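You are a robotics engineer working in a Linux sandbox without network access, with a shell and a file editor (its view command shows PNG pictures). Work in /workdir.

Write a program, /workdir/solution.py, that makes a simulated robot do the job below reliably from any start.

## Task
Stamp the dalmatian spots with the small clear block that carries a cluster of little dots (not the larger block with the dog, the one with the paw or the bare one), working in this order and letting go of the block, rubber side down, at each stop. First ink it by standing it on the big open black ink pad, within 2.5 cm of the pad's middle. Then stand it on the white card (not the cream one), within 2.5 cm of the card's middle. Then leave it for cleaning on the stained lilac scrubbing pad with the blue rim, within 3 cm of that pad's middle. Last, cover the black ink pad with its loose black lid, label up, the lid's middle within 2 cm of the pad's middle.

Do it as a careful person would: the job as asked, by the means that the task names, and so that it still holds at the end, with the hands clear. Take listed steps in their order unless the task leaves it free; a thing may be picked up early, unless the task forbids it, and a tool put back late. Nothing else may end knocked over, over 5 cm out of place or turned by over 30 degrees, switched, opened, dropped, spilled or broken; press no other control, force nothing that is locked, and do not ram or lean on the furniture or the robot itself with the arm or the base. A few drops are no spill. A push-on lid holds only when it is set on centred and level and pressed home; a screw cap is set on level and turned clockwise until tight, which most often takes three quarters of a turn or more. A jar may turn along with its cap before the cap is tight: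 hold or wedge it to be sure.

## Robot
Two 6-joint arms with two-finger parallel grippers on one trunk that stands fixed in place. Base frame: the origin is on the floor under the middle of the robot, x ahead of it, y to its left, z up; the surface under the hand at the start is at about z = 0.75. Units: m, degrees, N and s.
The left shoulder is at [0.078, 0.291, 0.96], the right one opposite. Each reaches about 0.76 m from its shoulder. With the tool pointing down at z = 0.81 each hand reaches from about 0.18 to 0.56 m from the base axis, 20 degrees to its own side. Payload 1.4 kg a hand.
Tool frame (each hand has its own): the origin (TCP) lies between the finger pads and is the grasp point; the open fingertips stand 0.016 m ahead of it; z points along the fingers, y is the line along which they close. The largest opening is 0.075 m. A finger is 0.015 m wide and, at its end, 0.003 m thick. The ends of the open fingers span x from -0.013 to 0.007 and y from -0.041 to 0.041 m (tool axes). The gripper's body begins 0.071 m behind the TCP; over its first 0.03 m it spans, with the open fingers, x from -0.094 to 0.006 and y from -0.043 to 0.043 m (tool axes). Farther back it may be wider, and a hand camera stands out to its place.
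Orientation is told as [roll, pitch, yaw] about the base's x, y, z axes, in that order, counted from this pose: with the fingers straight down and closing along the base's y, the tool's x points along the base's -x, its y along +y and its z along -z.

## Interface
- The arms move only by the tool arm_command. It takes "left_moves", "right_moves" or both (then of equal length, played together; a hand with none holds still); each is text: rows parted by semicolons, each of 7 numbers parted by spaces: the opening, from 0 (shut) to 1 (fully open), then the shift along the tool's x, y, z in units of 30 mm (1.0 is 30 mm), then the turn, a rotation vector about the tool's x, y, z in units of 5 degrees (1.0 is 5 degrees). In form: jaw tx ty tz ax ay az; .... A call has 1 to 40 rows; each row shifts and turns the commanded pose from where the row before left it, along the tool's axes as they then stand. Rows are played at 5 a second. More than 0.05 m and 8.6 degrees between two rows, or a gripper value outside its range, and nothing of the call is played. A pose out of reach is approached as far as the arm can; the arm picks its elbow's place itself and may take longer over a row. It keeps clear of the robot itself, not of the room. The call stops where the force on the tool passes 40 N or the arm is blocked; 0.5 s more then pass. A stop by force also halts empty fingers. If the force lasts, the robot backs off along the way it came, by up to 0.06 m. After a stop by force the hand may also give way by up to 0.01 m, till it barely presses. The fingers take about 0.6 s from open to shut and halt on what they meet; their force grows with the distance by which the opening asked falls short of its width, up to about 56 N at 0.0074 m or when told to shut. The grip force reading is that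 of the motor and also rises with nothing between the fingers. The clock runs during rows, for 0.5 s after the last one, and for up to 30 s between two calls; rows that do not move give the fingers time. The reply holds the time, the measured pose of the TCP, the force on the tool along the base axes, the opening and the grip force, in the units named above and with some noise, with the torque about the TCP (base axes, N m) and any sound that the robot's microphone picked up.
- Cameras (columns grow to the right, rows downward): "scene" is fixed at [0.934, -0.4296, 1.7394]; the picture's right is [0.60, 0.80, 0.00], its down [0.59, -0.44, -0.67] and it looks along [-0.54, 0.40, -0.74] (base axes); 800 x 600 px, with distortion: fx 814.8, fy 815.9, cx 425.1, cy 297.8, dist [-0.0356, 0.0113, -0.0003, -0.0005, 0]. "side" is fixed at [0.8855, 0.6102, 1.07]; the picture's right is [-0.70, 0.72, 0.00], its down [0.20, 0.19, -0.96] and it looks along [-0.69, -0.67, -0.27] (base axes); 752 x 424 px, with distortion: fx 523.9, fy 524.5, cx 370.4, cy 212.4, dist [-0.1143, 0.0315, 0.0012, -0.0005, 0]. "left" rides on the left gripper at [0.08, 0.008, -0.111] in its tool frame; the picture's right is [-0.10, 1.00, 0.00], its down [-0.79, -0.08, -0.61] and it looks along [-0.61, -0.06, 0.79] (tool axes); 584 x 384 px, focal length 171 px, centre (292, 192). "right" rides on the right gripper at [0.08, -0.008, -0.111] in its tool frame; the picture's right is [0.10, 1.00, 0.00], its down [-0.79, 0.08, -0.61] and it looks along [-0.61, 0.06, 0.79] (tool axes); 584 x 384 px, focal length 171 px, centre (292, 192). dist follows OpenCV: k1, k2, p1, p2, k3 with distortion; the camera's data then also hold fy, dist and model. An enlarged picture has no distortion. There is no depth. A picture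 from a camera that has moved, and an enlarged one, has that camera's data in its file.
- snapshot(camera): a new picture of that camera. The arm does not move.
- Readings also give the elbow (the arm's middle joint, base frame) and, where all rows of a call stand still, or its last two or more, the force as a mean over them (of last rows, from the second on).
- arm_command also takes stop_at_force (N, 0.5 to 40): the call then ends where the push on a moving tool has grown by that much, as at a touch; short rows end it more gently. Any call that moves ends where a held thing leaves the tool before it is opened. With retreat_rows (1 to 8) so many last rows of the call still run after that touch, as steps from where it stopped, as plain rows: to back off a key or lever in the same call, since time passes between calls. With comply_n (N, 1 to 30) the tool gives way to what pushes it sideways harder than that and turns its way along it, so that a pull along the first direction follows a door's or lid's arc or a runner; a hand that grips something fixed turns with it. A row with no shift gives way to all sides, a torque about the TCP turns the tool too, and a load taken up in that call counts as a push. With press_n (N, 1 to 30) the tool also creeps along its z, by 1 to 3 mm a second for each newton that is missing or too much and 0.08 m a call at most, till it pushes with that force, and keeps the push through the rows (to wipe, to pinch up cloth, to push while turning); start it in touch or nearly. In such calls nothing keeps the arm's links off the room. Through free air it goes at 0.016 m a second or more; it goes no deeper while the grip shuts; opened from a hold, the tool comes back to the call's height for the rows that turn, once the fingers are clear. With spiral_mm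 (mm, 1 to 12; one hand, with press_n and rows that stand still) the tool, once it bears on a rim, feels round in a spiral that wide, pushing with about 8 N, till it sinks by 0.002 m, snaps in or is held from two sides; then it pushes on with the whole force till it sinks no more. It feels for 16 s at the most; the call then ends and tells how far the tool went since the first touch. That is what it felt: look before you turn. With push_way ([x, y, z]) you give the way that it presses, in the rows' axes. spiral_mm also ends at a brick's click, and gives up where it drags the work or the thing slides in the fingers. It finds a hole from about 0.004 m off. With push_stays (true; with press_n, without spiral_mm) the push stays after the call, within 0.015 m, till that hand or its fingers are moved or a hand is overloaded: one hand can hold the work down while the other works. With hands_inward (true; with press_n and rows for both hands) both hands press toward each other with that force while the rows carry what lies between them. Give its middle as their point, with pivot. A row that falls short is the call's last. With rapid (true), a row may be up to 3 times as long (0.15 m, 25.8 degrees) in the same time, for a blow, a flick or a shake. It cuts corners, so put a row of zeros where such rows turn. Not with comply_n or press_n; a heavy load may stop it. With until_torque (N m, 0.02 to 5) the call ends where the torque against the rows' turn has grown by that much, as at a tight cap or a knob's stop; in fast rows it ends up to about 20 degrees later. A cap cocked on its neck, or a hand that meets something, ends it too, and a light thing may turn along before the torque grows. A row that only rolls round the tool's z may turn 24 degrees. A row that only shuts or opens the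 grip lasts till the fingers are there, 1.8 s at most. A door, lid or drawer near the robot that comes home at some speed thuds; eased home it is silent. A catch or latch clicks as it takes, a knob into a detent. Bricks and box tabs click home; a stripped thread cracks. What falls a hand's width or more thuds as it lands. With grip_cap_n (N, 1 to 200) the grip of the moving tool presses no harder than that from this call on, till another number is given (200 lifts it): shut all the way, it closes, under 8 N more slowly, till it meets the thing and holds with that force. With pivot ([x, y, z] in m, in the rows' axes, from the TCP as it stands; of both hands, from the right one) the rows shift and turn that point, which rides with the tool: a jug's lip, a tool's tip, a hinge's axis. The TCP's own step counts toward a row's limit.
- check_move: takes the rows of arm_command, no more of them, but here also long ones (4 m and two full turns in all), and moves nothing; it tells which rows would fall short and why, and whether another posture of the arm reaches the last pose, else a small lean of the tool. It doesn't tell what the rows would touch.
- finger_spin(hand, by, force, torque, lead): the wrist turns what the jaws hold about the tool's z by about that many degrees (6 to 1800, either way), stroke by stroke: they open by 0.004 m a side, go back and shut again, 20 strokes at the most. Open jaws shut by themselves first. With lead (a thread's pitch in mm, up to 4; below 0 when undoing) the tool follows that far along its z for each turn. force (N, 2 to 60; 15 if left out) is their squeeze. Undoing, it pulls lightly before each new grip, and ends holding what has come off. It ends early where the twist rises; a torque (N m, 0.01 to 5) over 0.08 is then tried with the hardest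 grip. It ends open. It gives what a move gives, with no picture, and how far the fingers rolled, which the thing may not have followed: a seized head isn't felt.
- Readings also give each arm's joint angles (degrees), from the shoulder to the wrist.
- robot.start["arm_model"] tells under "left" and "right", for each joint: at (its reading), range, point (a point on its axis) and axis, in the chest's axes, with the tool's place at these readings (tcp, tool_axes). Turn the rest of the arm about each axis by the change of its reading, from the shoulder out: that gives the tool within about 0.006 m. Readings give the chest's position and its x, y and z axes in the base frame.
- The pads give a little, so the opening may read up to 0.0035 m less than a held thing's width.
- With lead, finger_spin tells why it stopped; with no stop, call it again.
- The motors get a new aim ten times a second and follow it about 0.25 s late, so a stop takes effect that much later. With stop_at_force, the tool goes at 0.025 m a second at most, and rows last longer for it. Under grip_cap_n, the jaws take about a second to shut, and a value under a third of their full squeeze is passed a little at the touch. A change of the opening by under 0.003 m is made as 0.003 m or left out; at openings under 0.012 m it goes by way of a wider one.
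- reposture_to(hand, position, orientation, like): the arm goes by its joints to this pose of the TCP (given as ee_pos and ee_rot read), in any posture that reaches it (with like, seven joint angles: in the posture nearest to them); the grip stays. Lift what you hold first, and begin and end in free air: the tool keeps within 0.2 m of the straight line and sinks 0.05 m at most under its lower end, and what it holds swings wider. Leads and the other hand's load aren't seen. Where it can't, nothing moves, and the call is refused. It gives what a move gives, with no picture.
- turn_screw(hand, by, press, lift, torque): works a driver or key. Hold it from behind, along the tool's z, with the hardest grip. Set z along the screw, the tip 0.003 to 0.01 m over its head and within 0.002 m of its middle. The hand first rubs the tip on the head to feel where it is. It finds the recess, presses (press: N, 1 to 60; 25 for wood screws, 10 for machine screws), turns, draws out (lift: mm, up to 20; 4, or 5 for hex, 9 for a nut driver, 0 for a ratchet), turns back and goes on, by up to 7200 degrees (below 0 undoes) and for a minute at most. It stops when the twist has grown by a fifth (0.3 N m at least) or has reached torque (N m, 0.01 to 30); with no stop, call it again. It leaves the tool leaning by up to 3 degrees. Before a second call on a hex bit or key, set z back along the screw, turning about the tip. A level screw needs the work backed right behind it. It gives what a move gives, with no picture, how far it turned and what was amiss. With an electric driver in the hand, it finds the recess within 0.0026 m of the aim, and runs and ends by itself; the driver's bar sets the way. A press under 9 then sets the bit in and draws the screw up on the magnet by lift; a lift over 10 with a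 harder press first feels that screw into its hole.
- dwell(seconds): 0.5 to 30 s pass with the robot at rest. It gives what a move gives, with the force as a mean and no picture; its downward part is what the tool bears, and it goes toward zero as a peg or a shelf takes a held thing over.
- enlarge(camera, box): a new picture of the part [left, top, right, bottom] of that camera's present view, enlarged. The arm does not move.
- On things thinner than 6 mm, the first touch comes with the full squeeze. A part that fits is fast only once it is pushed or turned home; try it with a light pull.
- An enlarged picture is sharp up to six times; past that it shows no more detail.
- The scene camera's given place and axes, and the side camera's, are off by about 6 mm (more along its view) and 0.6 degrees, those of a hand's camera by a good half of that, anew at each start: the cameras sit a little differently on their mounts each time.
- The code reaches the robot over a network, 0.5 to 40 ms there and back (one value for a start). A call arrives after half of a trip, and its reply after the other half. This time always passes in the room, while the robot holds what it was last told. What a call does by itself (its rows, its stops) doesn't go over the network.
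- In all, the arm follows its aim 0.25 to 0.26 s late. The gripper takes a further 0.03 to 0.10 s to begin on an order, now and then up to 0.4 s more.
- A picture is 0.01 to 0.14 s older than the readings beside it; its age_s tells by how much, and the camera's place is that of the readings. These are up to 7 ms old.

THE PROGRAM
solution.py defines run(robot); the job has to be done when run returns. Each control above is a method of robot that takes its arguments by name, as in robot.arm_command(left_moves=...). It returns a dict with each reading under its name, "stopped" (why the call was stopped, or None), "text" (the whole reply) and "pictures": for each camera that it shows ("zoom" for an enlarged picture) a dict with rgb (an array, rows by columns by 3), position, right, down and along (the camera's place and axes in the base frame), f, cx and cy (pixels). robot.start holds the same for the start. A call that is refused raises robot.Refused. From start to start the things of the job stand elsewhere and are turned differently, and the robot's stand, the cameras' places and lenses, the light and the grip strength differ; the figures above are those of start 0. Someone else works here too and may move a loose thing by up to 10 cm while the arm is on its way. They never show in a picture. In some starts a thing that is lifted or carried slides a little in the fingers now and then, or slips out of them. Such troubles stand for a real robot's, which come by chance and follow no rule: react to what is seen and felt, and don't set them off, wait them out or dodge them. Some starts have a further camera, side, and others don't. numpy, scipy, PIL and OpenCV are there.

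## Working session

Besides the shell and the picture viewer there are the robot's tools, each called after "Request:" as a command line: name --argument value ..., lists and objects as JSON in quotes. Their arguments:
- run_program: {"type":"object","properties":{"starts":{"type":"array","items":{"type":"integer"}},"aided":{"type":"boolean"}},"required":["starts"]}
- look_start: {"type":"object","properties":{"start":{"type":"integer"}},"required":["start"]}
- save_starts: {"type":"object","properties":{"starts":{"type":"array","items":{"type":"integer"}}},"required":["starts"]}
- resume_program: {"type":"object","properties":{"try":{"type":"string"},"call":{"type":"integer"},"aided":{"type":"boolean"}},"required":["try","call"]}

Start 0 reads:
t: 0.0
left_ee_pos: [0.2951, 0.1554, 1.0228]
left_ee_rot: [-0.5, 0.0, -0.1]
left_force: [0.0, -0.4, 0.1]
left_moment: [0.0, 0.01, -0.01]
left_opening: 0.075
left_finger_force: 0.0
left_joint angles: [27.1, 9.8, 0.0, 84.2, 85.8, 89.5, 27.1]
left_elbow: [0.118, 0.2699, 1.22]
right_ee_pos: [0.2671, -0.0541, 0.9506]
right_ee_rot: [0.7, -0.1, -0.1]
right_force: [0.2, 0.0, -0.1]
right_moment: [0.02, 0.03, -0.01]
right_opening: 0.075
right_finger_force: 0.2
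right_joint angles: [44.2, 17.1, 0.0, 91.5, 70.8, 89.6, 44.3]
right_elbow: [0.1301, -0.232, 1.2121]
chest position: [-0.0001, -0.0, 0.9599]
chest axes: [[1.0, -0.0002, 0.0], [0.0002, 1.0, 0.0], [0.0, 0.0, 1.0]]
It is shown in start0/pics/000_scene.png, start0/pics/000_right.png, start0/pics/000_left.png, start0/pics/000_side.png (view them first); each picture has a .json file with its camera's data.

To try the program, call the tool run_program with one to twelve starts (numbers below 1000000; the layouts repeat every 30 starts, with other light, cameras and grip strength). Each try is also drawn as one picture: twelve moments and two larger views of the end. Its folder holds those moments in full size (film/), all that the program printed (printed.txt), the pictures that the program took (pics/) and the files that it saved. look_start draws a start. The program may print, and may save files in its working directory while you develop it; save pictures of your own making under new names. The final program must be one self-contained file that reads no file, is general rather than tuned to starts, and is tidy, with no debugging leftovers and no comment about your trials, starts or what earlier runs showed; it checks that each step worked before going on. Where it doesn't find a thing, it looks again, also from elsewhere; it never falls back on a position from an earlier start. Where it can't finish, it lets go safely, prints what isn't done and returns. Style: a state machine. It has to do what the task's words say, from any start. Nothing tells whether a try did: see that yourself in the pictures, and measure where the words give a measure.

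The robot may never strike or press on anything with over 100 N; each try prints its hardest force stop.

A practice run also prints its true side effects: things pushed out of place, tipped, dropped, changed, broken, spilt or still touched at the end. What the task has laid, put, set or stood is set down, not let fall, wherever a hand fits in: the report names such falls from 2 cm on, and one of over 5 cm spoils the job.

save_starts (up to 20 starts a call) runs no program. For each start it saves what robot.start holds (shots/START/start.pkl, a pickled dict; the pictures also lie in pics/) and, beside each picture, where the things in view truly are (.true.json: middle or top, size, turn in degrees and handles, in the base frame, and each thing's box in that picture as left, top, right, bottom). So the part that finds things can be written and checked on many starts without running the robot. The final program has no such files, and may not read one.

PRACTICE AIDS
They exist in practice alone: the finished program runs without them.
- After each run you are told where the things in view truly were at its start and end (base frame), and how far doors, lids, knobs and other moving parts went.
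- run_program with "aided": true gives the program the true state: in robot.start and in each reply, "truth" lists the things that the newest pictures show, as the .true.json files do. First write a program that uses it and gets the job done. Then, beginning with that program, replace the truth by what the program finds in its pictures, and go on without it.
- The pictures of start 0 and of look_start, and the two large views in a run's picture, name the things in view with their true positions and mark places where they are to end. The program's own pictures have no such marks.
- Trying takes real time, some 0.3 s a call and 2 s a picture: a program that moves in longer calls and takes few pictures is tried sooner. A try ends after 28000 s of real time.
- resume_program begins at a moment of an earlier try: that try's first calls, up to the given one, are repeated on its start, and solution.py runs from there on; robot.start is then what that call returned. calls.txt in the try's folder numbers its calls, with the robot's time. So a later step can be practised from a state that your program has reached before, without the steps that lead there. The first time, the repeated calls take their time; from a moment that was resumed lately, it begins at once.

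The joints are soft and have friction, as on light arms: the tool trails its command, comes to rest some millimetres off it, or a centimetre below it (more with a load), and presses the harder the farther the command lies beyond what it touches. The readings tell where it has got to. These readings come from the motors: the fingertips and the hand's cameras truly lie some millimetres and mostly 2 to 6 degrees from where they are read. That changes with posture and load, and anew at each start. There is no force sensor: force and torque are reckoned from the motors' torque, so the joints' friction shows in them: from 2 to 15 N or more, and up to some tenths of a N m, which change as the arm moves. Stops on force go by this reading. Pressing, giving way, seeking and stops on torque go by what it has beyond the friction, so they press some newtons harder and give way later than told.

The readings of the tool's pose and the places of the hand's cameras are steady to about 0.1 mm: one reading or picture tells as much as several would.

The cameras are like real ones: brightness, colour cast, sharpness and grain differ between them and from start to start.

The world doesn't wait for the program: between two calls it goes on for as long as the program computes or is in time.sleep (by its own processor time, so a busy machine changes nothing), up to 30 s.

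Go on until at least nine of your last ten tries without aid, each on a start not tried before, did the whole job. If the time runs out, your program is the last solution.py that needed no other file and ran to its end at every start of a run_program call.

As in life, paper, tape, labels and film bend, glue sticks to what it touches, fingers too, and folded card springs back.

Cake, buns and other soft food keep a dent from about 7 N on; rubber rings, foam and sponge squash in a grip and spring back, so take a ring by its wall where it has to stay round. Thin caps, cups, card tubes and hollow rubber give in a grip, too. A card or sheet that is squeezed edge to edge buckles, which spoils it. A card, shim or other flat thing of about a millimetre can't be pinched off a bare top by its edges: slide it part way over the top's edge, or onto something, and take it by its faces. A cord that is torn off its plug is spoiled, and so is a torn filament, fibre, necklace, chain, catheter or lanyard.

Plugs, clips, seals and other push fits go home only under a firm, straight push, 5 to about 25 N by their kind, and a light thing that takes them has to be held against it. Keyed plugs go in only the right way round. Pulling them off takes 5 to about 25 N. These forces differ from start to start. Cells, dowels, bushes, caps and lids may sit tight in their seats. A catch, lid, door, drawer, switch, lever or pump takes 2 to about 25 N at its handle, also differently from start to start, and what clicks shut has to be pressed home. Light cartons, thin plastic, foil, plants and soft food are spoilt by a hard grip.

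```bash
cd /workdir && ls -laR . | head -50 && cat start0/pics/*.json && nproc && free -g && python3 -c "import numpy, scipy, cv2, PIL; print(numpy.__version__, scipy.__version__, cv2.__version__, PIL.__version__)"; python3 --version; pip list 2>/dev/null
```

```text
.:
total 16
drwxr-xr-x  4 agent agent 4096 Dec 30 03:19 .
drwxr-xr-x 22 root  root  4096 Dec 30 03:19 ..
drwxr-xr-x  2 agent agent 4096 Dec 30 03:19 pics
drwxr-xr-x  3 agent agent 4096 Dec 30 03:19 start0

./pics:
total 8
drwxr-xr-x 2 agent agent 4096 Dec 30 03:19 .
drwxr-xr-x 4 agent agent 4096 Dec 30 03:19 ..

./start0:
total 12
drwxr-xr-x 3 agent agent 4096 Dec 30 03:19 .
drwxr-xr-x 4 agent agent 4096 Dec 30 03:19 ..
drwxr-xr-x 2 agent agent 4096 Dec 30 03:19 pics

./start0/pics:
total 1696
drwxr-xr-x 2 agent agent   4096 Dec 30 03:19 .
drwxr-xr-x 3 agent agent   4096 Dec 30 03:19 ..
-rw-r--r-- 1 agent agent    198 Jan  1  1970 000_left.json
-rw-r--r-- 1 agent agent 278783 Jan  1  1970 000_left.png
-rw-r--r-- 1 agent agent    199 Jan  1  1970 000_right.json
-rw-r--r-- 1 agent agent 322551 Jan  1  1970 000_right.png
-rw-r--r-- 1 agent agent    276 Jan  1  1970 000_scene.json
-rw-r--r-- 1 agent agent 617816 Jan  1  1970 000_scene.png
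-rw-r--r-- 1 agent agent    275 Jan  1  1970 000_side.json
-rw-r--r-- 1 agent agent 484850 Jan  1  1970 000_side.png
{"position": [0.2149, 0.1642, 1.1324], "right": [0.0983, 0.9951, -0.0095], "down": [0.7877, -0.0721, 0.6117], "along": [0.608, -0.0677, -0.791], "f": 171.1, "cx": 292.0, "cy": 192.0, "age_s": 0.038}{"position": [0.1855, -0.0631, 1.0619], "right": [-0.0963, 0.9953, 0.0119], "down": [0.7868, 0.0688, 0.6133], "along": [0.6096, 0.0684, -0.7897], "f": 171.1, "cx": 292.0, "cy": 192.0, "age_s": 0.031}{"position": [0.934, -0.4296, 1.7394], "right": [0.6004, 0.7997, 0.0], "down": [0.5915, -0.4441, -0.673], "along": [-0.5382, 0.4041, -0.7396], "f": 814.8, "cx": 425.1, "cy": 297.8, "fy": 815.9, "dist": [-0.0356, 0.0113, -0.0003, -0.0005, 0], "model": "radial", "age_s": 0.104}{"position": [0.8855, 0.6102, 1.07], "right": [-0.6951, 0.7189, 0.0], "down": [0.1964, 0.1899, -0.9619], "along": [-0.6915, -0.6687, -0.2732], "f": 523.9, "cx": 370.4, "cy": 212.4, "fy": 524.5, "dist": [-0.1143, 0.0315, 0.0012, -0.0005, 0], "model": "radial", "age_s": 0.088}2
               total        used        free      shared  buff/cache   available
Mem:               3           0           3           0           0           3
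Swap:              0           0           0
2.3.5 1.16.1 4.12.0 12.3.0
Python 3.13.15
```

View /workdir/start0/pics/000_scene.png

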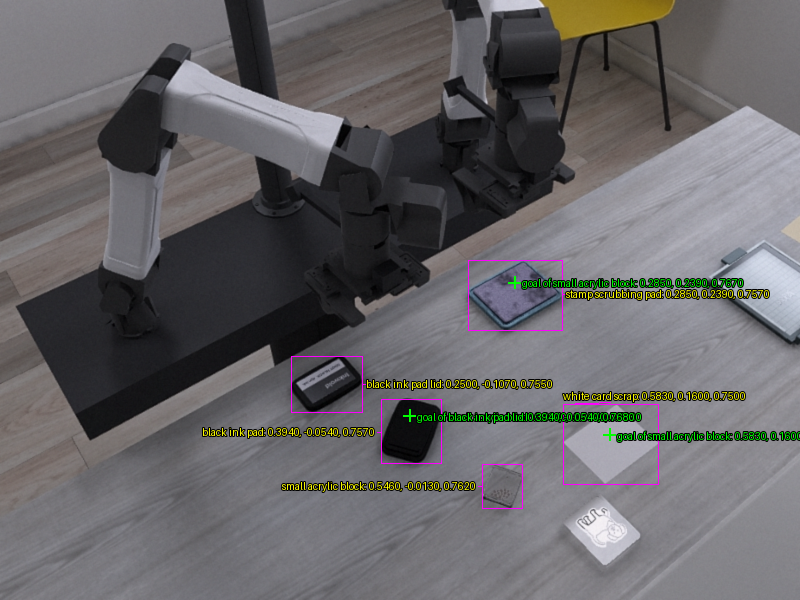

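View /workdir/start0/pics/000_right.png

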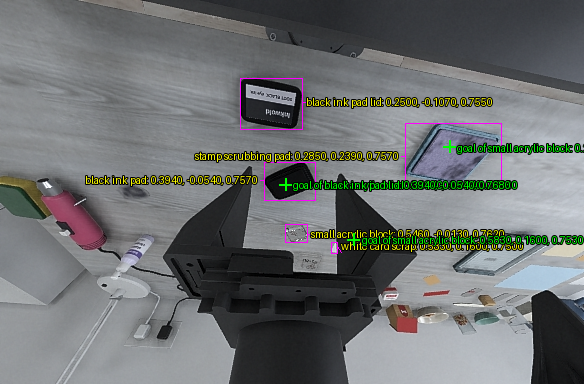

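View /workdir/start0/pics/000_left.png

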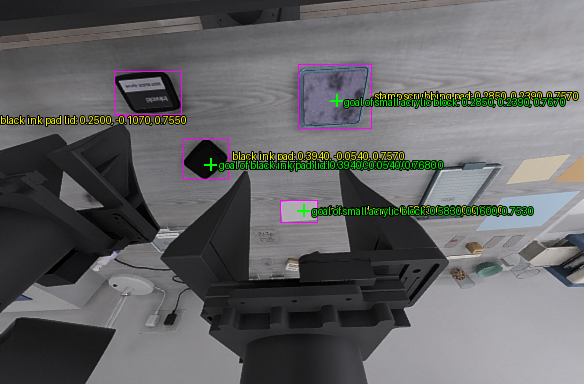

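View /workdir/start0/pics/000_side.png

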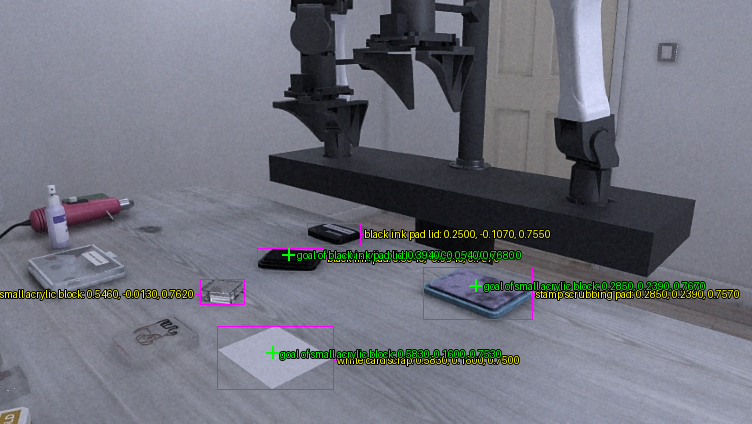

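Request:
save_starts --starts '[0,1,2,3,4,5,6,7,8,9,10,11,12,13,14,15,16,17,18,19]'

```text
shots/0: start.pkl, pics/000_scene.true.json, pics/000_right.true.json, pics/000_left.true.json, pics/000_side.true.json
shots/1: start.pkl, pics/000_scene.true.json, pics/000_right.true.json, pics/000_left.true.json, pics/000_side.true.json
shots/2: start.pkl, pics/000_scene.true.json, pics/000_right.true.json, pics/000_left.true.json, pics/000_side.true.json
shots/3: start.pkl, pics/000_scene.true.json, pics/000_right.true.json, pics/000_left.true.json, pics/000_side.true.json
shots/4: start.pkl, pics/000_scene.true.json, pics/000_right.true.json, pics/000_left.true.json, pics/000_side.true.json
shots/5: start.pkl, pics/000_scene.true.json, pics/000_right.true.json, pics/000_left.true.json, pics/000_side.true.json
shots/6: start.pkl, pics/000_scene.true.json, pics/000_right.true.json, pics/000_left.true.json, pics/000_side.true.json
shots/7: start.pkl, pics/000_scene.true.json, pics/000_right.true.json, pics/000_left.true.json, pics/000_side.true.json
shots/8: start.pkl, pics/000_scene.true.json, pics/000_right.true.json, pics/000_left.true.json, pics/000_side.true.json
shots/9: start.pkl, pics/000_scene.true.json, pics/000_right.true.json, pics/000_left.true.json, pics/000_side.true.json
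shots/10: start.pkl, pics/000_scene.true.json, pics/000_right.true.json, pics/000_left.true.json, pics/000_side.true.json
shots/11: start.pkl, pics/000_scene.true.json, pics/000_right.true.json, pics/000_left.true.json, pics/000_side.true.json
shots/12: start.pkl, pics/000_scene.true.json, pics/000_right.true.json, pics/000_left.true.json, pics/000_side.true.json
shots/13: start.pkl, pics/000_scene.true.json, pics/000_right.true.json, pics/000_left.true.json, pics/000_side.true.json
shots/14: start.pkl, pics/000_scene.true.json, pics/000_right.true.json, pics/000_left.true.json, pics/000_side.true.json
shots/15: start.pkl, pics/000_scene.true.json, pics/000_right.true.json, pics/000_left.true.json, pics/000_side.true.json
shots/16: start.pkl, pics/000_scene.true.json, pics/000_right.true.json, pics/000_left.true.json, pics/000_side.true.json
shots/17: start.pkl, pics/000_scene.true.json, pics/000_right.true.json, pics/000_left.true.json, pics/000_side.true.json
shots/18: start.pkl, pics/000_scene.true.json, pics/000_right.true.json, pics/000_left.true.json, pics/000_side.true.json
shots/19: start.pkl, pics/000_scene.true.json, pics/000_right.true.json, pics/000_left.true.json, pics/000_side.true.json
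```

```bash
cd /workdir && ls shots/0 shots/0/pics && cat shots/0/pics/000_scene.true.json && python3 -c "
import pickle
s=pickle.load(open('shots/0/start.pkl','rb'))
for k,v in s.items():
    if k=='pictures':
        for c,p in v.items(): print(c,{a:(b if a!='rgb' else b.shape) for a,b in p.items()})
    else: print(k,':',v)
"
```

```text
shots/0:
pics
start.pkl

shots/0/pics:
000_left.json
000_left.png
000_left.true.json
000_right.json
000_right.png
000_right.true.json
000_scene.json
000_scene.png
000_scene.true.json
000_side.json
000_side.png
000_side.true.json
{"time_s": 0.0, "things": [{"name": "small acrylic block", "centre": [0.546, -0.013, 0.762], "size": [0.042, 0.048, 0.017], "yaw": 31.0, "tilt": 0, "foot_top_z": [0.753, 0.77], "box": [482, 464, 522, 508]}, {"name": "black ink pad", "centre": [0.394, -0.054, 0.757], "size": [0.1, 0.069, 0.015], "yaw": -55.0, "tilt": 0, "foot_top_z": [0.75, 0.765], "box": [381, 399, 441, 463]}, {"name": "white card scrap", "centre": [0.583, 0.16, 0.75], "corners": [[0.625, 0.106, 0.75], [0.625, 0.214, 0.75], [0.541, 0.215, 0.75], [0.541, 0.107, 0.75]], "top_z": 0.75, "own_corners": [[0.541, 0.215, 0.75], [0.541, 0.107, 0.75], [0.625, 0.106, 0.75], [0.625, 0.214, 0.75]], "lies_open": 1.0, "box": [563, 404, 658, 484]}, {"name": "stamp scrubbing pad", "centre": [0.285, 0.239, 0.757], "size": [0.128, 0.104, 0.014], "yaw": 89.0, "tilt": 0, "foot_top_z": [0.75, 0.764], "box": [468, 260, 562, 330]}, {"name": "black ink pad lid", "centre": [0.25, -0.107, 0.755], "size": [0.097, 0.066, 0.011], "yaw": -90.0, "tilt": 0, "foot_top_z": [0.75, 0.761], "box": [291, 356, 362, 412]}]}stopped : None
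text : t: 0.0
left_ee_pos: [0.2951, 0.1554, 1.0228]
left_ee_rot: [-0.5, 0.0, -0.1]
left_force: [0.0, -0.4, 0.1]
left_moment: [0.0, 0.01, -0.01]
left_opening: 0.075
left_finger_force: 0.0
left_joint angles: [27.1, 9.8, 0.0, 84.2, 85.8, 89.5, 27.1]
left_elbow: [0.118, 0.2699, 1.22]
right_ee_pos: [0.2671, -0.0541, 0.9506]
right_ee_rot: [0.7, -0.1, -0.1]
right_force: [0.2, 0.0, -0.1]
right_moment: [0.02, 0.03, -0.01]
right_opening: 0.075
right_finger_force: 0.2
right_joint angles: [44.2, 17.1, 0.0, 91.5, 70.8, 89.6, 44.3]
right_elbow: [0.1301, -0.232, 1.2121]
chest position: [-0.0001, -0.0, 0.9599]
chest axes: [[1.0, -0.0002, 0.0], [0.0002, 1.0, 0.0], [0.0, 0.0, 1.0]]
t : 0.0
left_ee_pos : [0.2951, 0.1554, 1.0228]
left_ee_rot : [-0.5, 0.0, -0.1]
left_force : [0.0, -0.4, 0.1]
left_moment : [0.0, 0.01, -0.01]
left_opening : 0.075
left_finger_force : 0.0
left_joint angles : [27.1, 9.8, 0.0, 84.2, 85.8, 89.5, 27.1]
left_elbow : [0.118, 0.2699, 1.22]
right_ee_pos : [0.2671, -0.0541, 0.9506]
right_ee_rot : [0.7, -0.1, -0.1]
right_force : [0.2, 0.0, -0.1]
right_moment : [0.02, 0.03, -0.01]
right_opening : 0.075
right_finger_force : 0.2
right_joint angles : [44.2, 17.1, 0.0, 91.5, 70.8, 89.6, 44.3]
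right_elbow : [0.1301, -0.232, 1.2121]
chest position : [-0.0001, -0.0, 0.9599]
chest axes : [[1.0, -0.0002, 0.0], [0.0002, 1.0, 0.0], [0.0, 0.0, 1.0]]
scene {'position': array([ 0.934 , -0.4296,  1.7394]), 'right': array([0.6004, 0.7997, 0.    ]), 'down': array([ 0.5915, -0.4441, -0.673 ]), 'along': array([-0.5382,  0.4041, -0.7396]), 'f': 814.8, 'cx': 425.1, 'cy': 297.8, 'fy': 815.9, 'dist': array([-0.0356,  0.0113, -0.0003, -0.0005,  0.    ]), 'model': 'radial', 'age_s': 0.104, 'rgb': (600, 800, 3)}
right {'position': array([ 0.1855, -0.0631,  1.0619]), 'right': array([-0.0963,  0.9953,  0.0119]), 'down': array([0.7868, 0.0688, 0.6133]), 'along': array([ 0.6096,  0.0684, -0.7897]), 'f': 171.1, 'cx': 292.0, 'cy': 192.0, 'age_s': 0.031, 'rgb': (384, 584, 3)}
left {'position': array([0.2149, 0.1642, 1.1324]), 'right': array([ 0.0983,  0.9951, -0.0095]), 'down': array([ 0.7877, -0.0721,  0.6117]), 'along': array([ 0.608 , -0.0677, -0.791 ]), 'f': 171.1, 'cx': 292.0, 'cy': 192.0, 'age_s': 0.038, 'rgb': (384, 584, 3)}
side {'position': array([0.8855, 0.6102, 1.07  ]), 'right': array([-0.6951,  0.7189,  0.    ]), 'down': array([ 0.1964,  0.1899, -0.9619]), 'along': array([-0.6915, -0.6687, -0.2732]), 'f': 523.9, 'cx': 370.4, 'cy': 212.4, 'fy': 524.5, 'dist': array([-0.1143,  0.0315,  0.0012, -0.0005,  0.    ]), 'model': 'radial', 'age_s': 0.088, 'rgb': (424, 752, 3)}
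arm_model : {'left': {'at': [27.11, 9.76, 0.0, 84.17, 85.83, 89.53, 27.06], 'range': [[-148.0, 173.0], [-88.0, 118.0], [0.0, 0.0], [2.0, 175.0], [-88.0, 88.0], [2.0, 178.0], [-118.0, 118.0]], 'point': [[0.06, 0.3, -0.0409], [0.0778, 0.2909, 0.0], [0.0778, 0.2909, 0.0], [0.1176, 0.2705, 0.2602], [0.3389, 0.1572, 0.3032], [0.3743, 0.1391, 0.2294], [0.3391, 0.1568, 0.1939]], 'axis': [[0.0, 0.0, -1.0], [0.4557, 0.8902, 0.0], [0.0, 0.0, 0.0], [0.4557, 0.8902, 0.0], [0.4557, 0.8902, 0.0], [0.8901, -0.4557, 0.0042], [0.0, 0.0092, 1.0]], 'slides': [False, False, False, False, False, False, False], 'tcp': [0.2951, 0.1556, 0.0629], 'tool_axes': [[-1.0, 0.0008, 0.0], [0.0008, 1.0, -0.0092], [0.0, -0.0092, -1.0]]}, 'right': {'at': [44.21, 17.1, 0.0, 91.53, 70.79, 89.57, 44.29], 'range': [[-148.0, 173.0], [-88.0, 118.0], [0.0, 0.0], [2.0, 175.0], [-88.0, 88.0], [2.0, 178.0], [-118.0, 118.0]], 'point': [[0.06, -0.3, -0.0409], [0.0743, -0.286, 0.0], [0.0743, -0.286, 0.0], [0.13, -0.2319, 0.2523], [0.3101, -0.0567, 0.2309], [0.339, -0.0286, 0.1573], [0.3107, -0.0557, 0.1216]], 'axis': [[0.0, 0.0, 1.0], [-0.6973, 0.7168, 0.0], [0.0, 0.0, 0.0], [-0.6973, 0.7168, 0.0], [-0.6973, 0.7168, 0.0], [-0.7167, -0.6973, -0.01], [0.0019, 0.0124, -0.9999]], 'slides': [False, False, False, False, False, False, False], 'tcp': [0.267, -0.054, -0.0095], 'tool_axes': [[-1.0, 0.0013, -0.0019], [0.0013, 0.9999, 0.0124], [0.0019, 0.0124, -0.9999]]}}
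```

Request:
save_starts --starts '[20,21,22,23,24,25,26,27,28,29,30,31,32,33,34,35,36,37,38,39]'

```text
shots/20: start.pkl, pics/000_scene.true.json, pics/000_right.true.json, pics/000_left.true.json, pics/000_side.true.json
shots/21: start.pkl, pics/000_scene.true.json, pics/000_right.true.json, pics/000_left.true.json, pics/000_side.true.json
shots/22: start.pkl, pics/000_scene.true.json, pics/000_right.true.json, pics/000_left.true.json, pics/000_side.true.json
shots/23: start.pkl, pics/000_scene.true.json, pics/000_right.true.json, pics/000_left.true.json, pics/000_side.true.json
shots/24: start.pkl, pics/000_scene.true.json, pics/000_right.true.json, pics/000_left.true.json, pics/000_side.true.json
shots/25: start.pkl, pics/000_scene.true.json, pics/000_right.true.json, pics/000_left.true.json, pics/000_side.true.json
shots/26: start.pkl, pics/000_scene.true.json, pics/000_right.true.json, pics/000_left.true.json, pics/000_side.true.json
shots/27: start.pkl, pics/000_scene.true.json, pics/000_right.true.json, pics/000_left.true.json, pics/000_side.true.json
shots/28: start.pkl, pics/000_scene.true.json, pics/000_right.true.json, pics/000_left.true.json, pics/000_side.true.json
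shots/29: start.pkl, pics/000_scene.true.json, pics/000_right.true.json, pics/000_left.true.json, pics/000_side.true.json
shots/30: start.pkl, pics/000_scene.true.json, pics/000_right.true.json, pics/000_left.true.json, pics/000_side.true.json
shots/31: start.pkl, pics/000_scene.true.json, pics/000_right.true.json, pics/000_left.true.json, pics/000_side.true.json
shots/32: start.pkl, pics/000_scene.true.json, pics/000_right.true.json, pics/000_left.true.json, pics/000_side.true.json
shots/33: start.pkl, pics/000_scene.true.json, pics/000_right.true.json, pics/000_left.true.json, pics/000_side.true.json
shots/34: start.pkl, pics/000_scene.true.json, pics/000_right.true.json, pics/000_left.true.json, pics/000_side.true.json
shots/35: start.pkl, pics/000_scene.true.json, pics/000_right.true.json, pics/000_left.true.json, pics/000_side.true.json
shots/36: start.pkl, pics/000_scene.true.json, pics/000_right.true.json, pics/000_left.true.json, pics/000_side.true.json
shots/37: start.pkl, pics/000_scene.true.json, pics/000_right.true.json, pics/000_left.true.json, pics/000_side.true.json
shots/38: start.pkl, pics/000_scene.true.json, pics/000_right.true.json, pics/000_left.true.json, pics/000_side.true.json
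shots/39: start.pkl, pics/000_scene.true.json, pics/000_right.true.json, pics/000_left.true.json, pics/000_side.true.json
```

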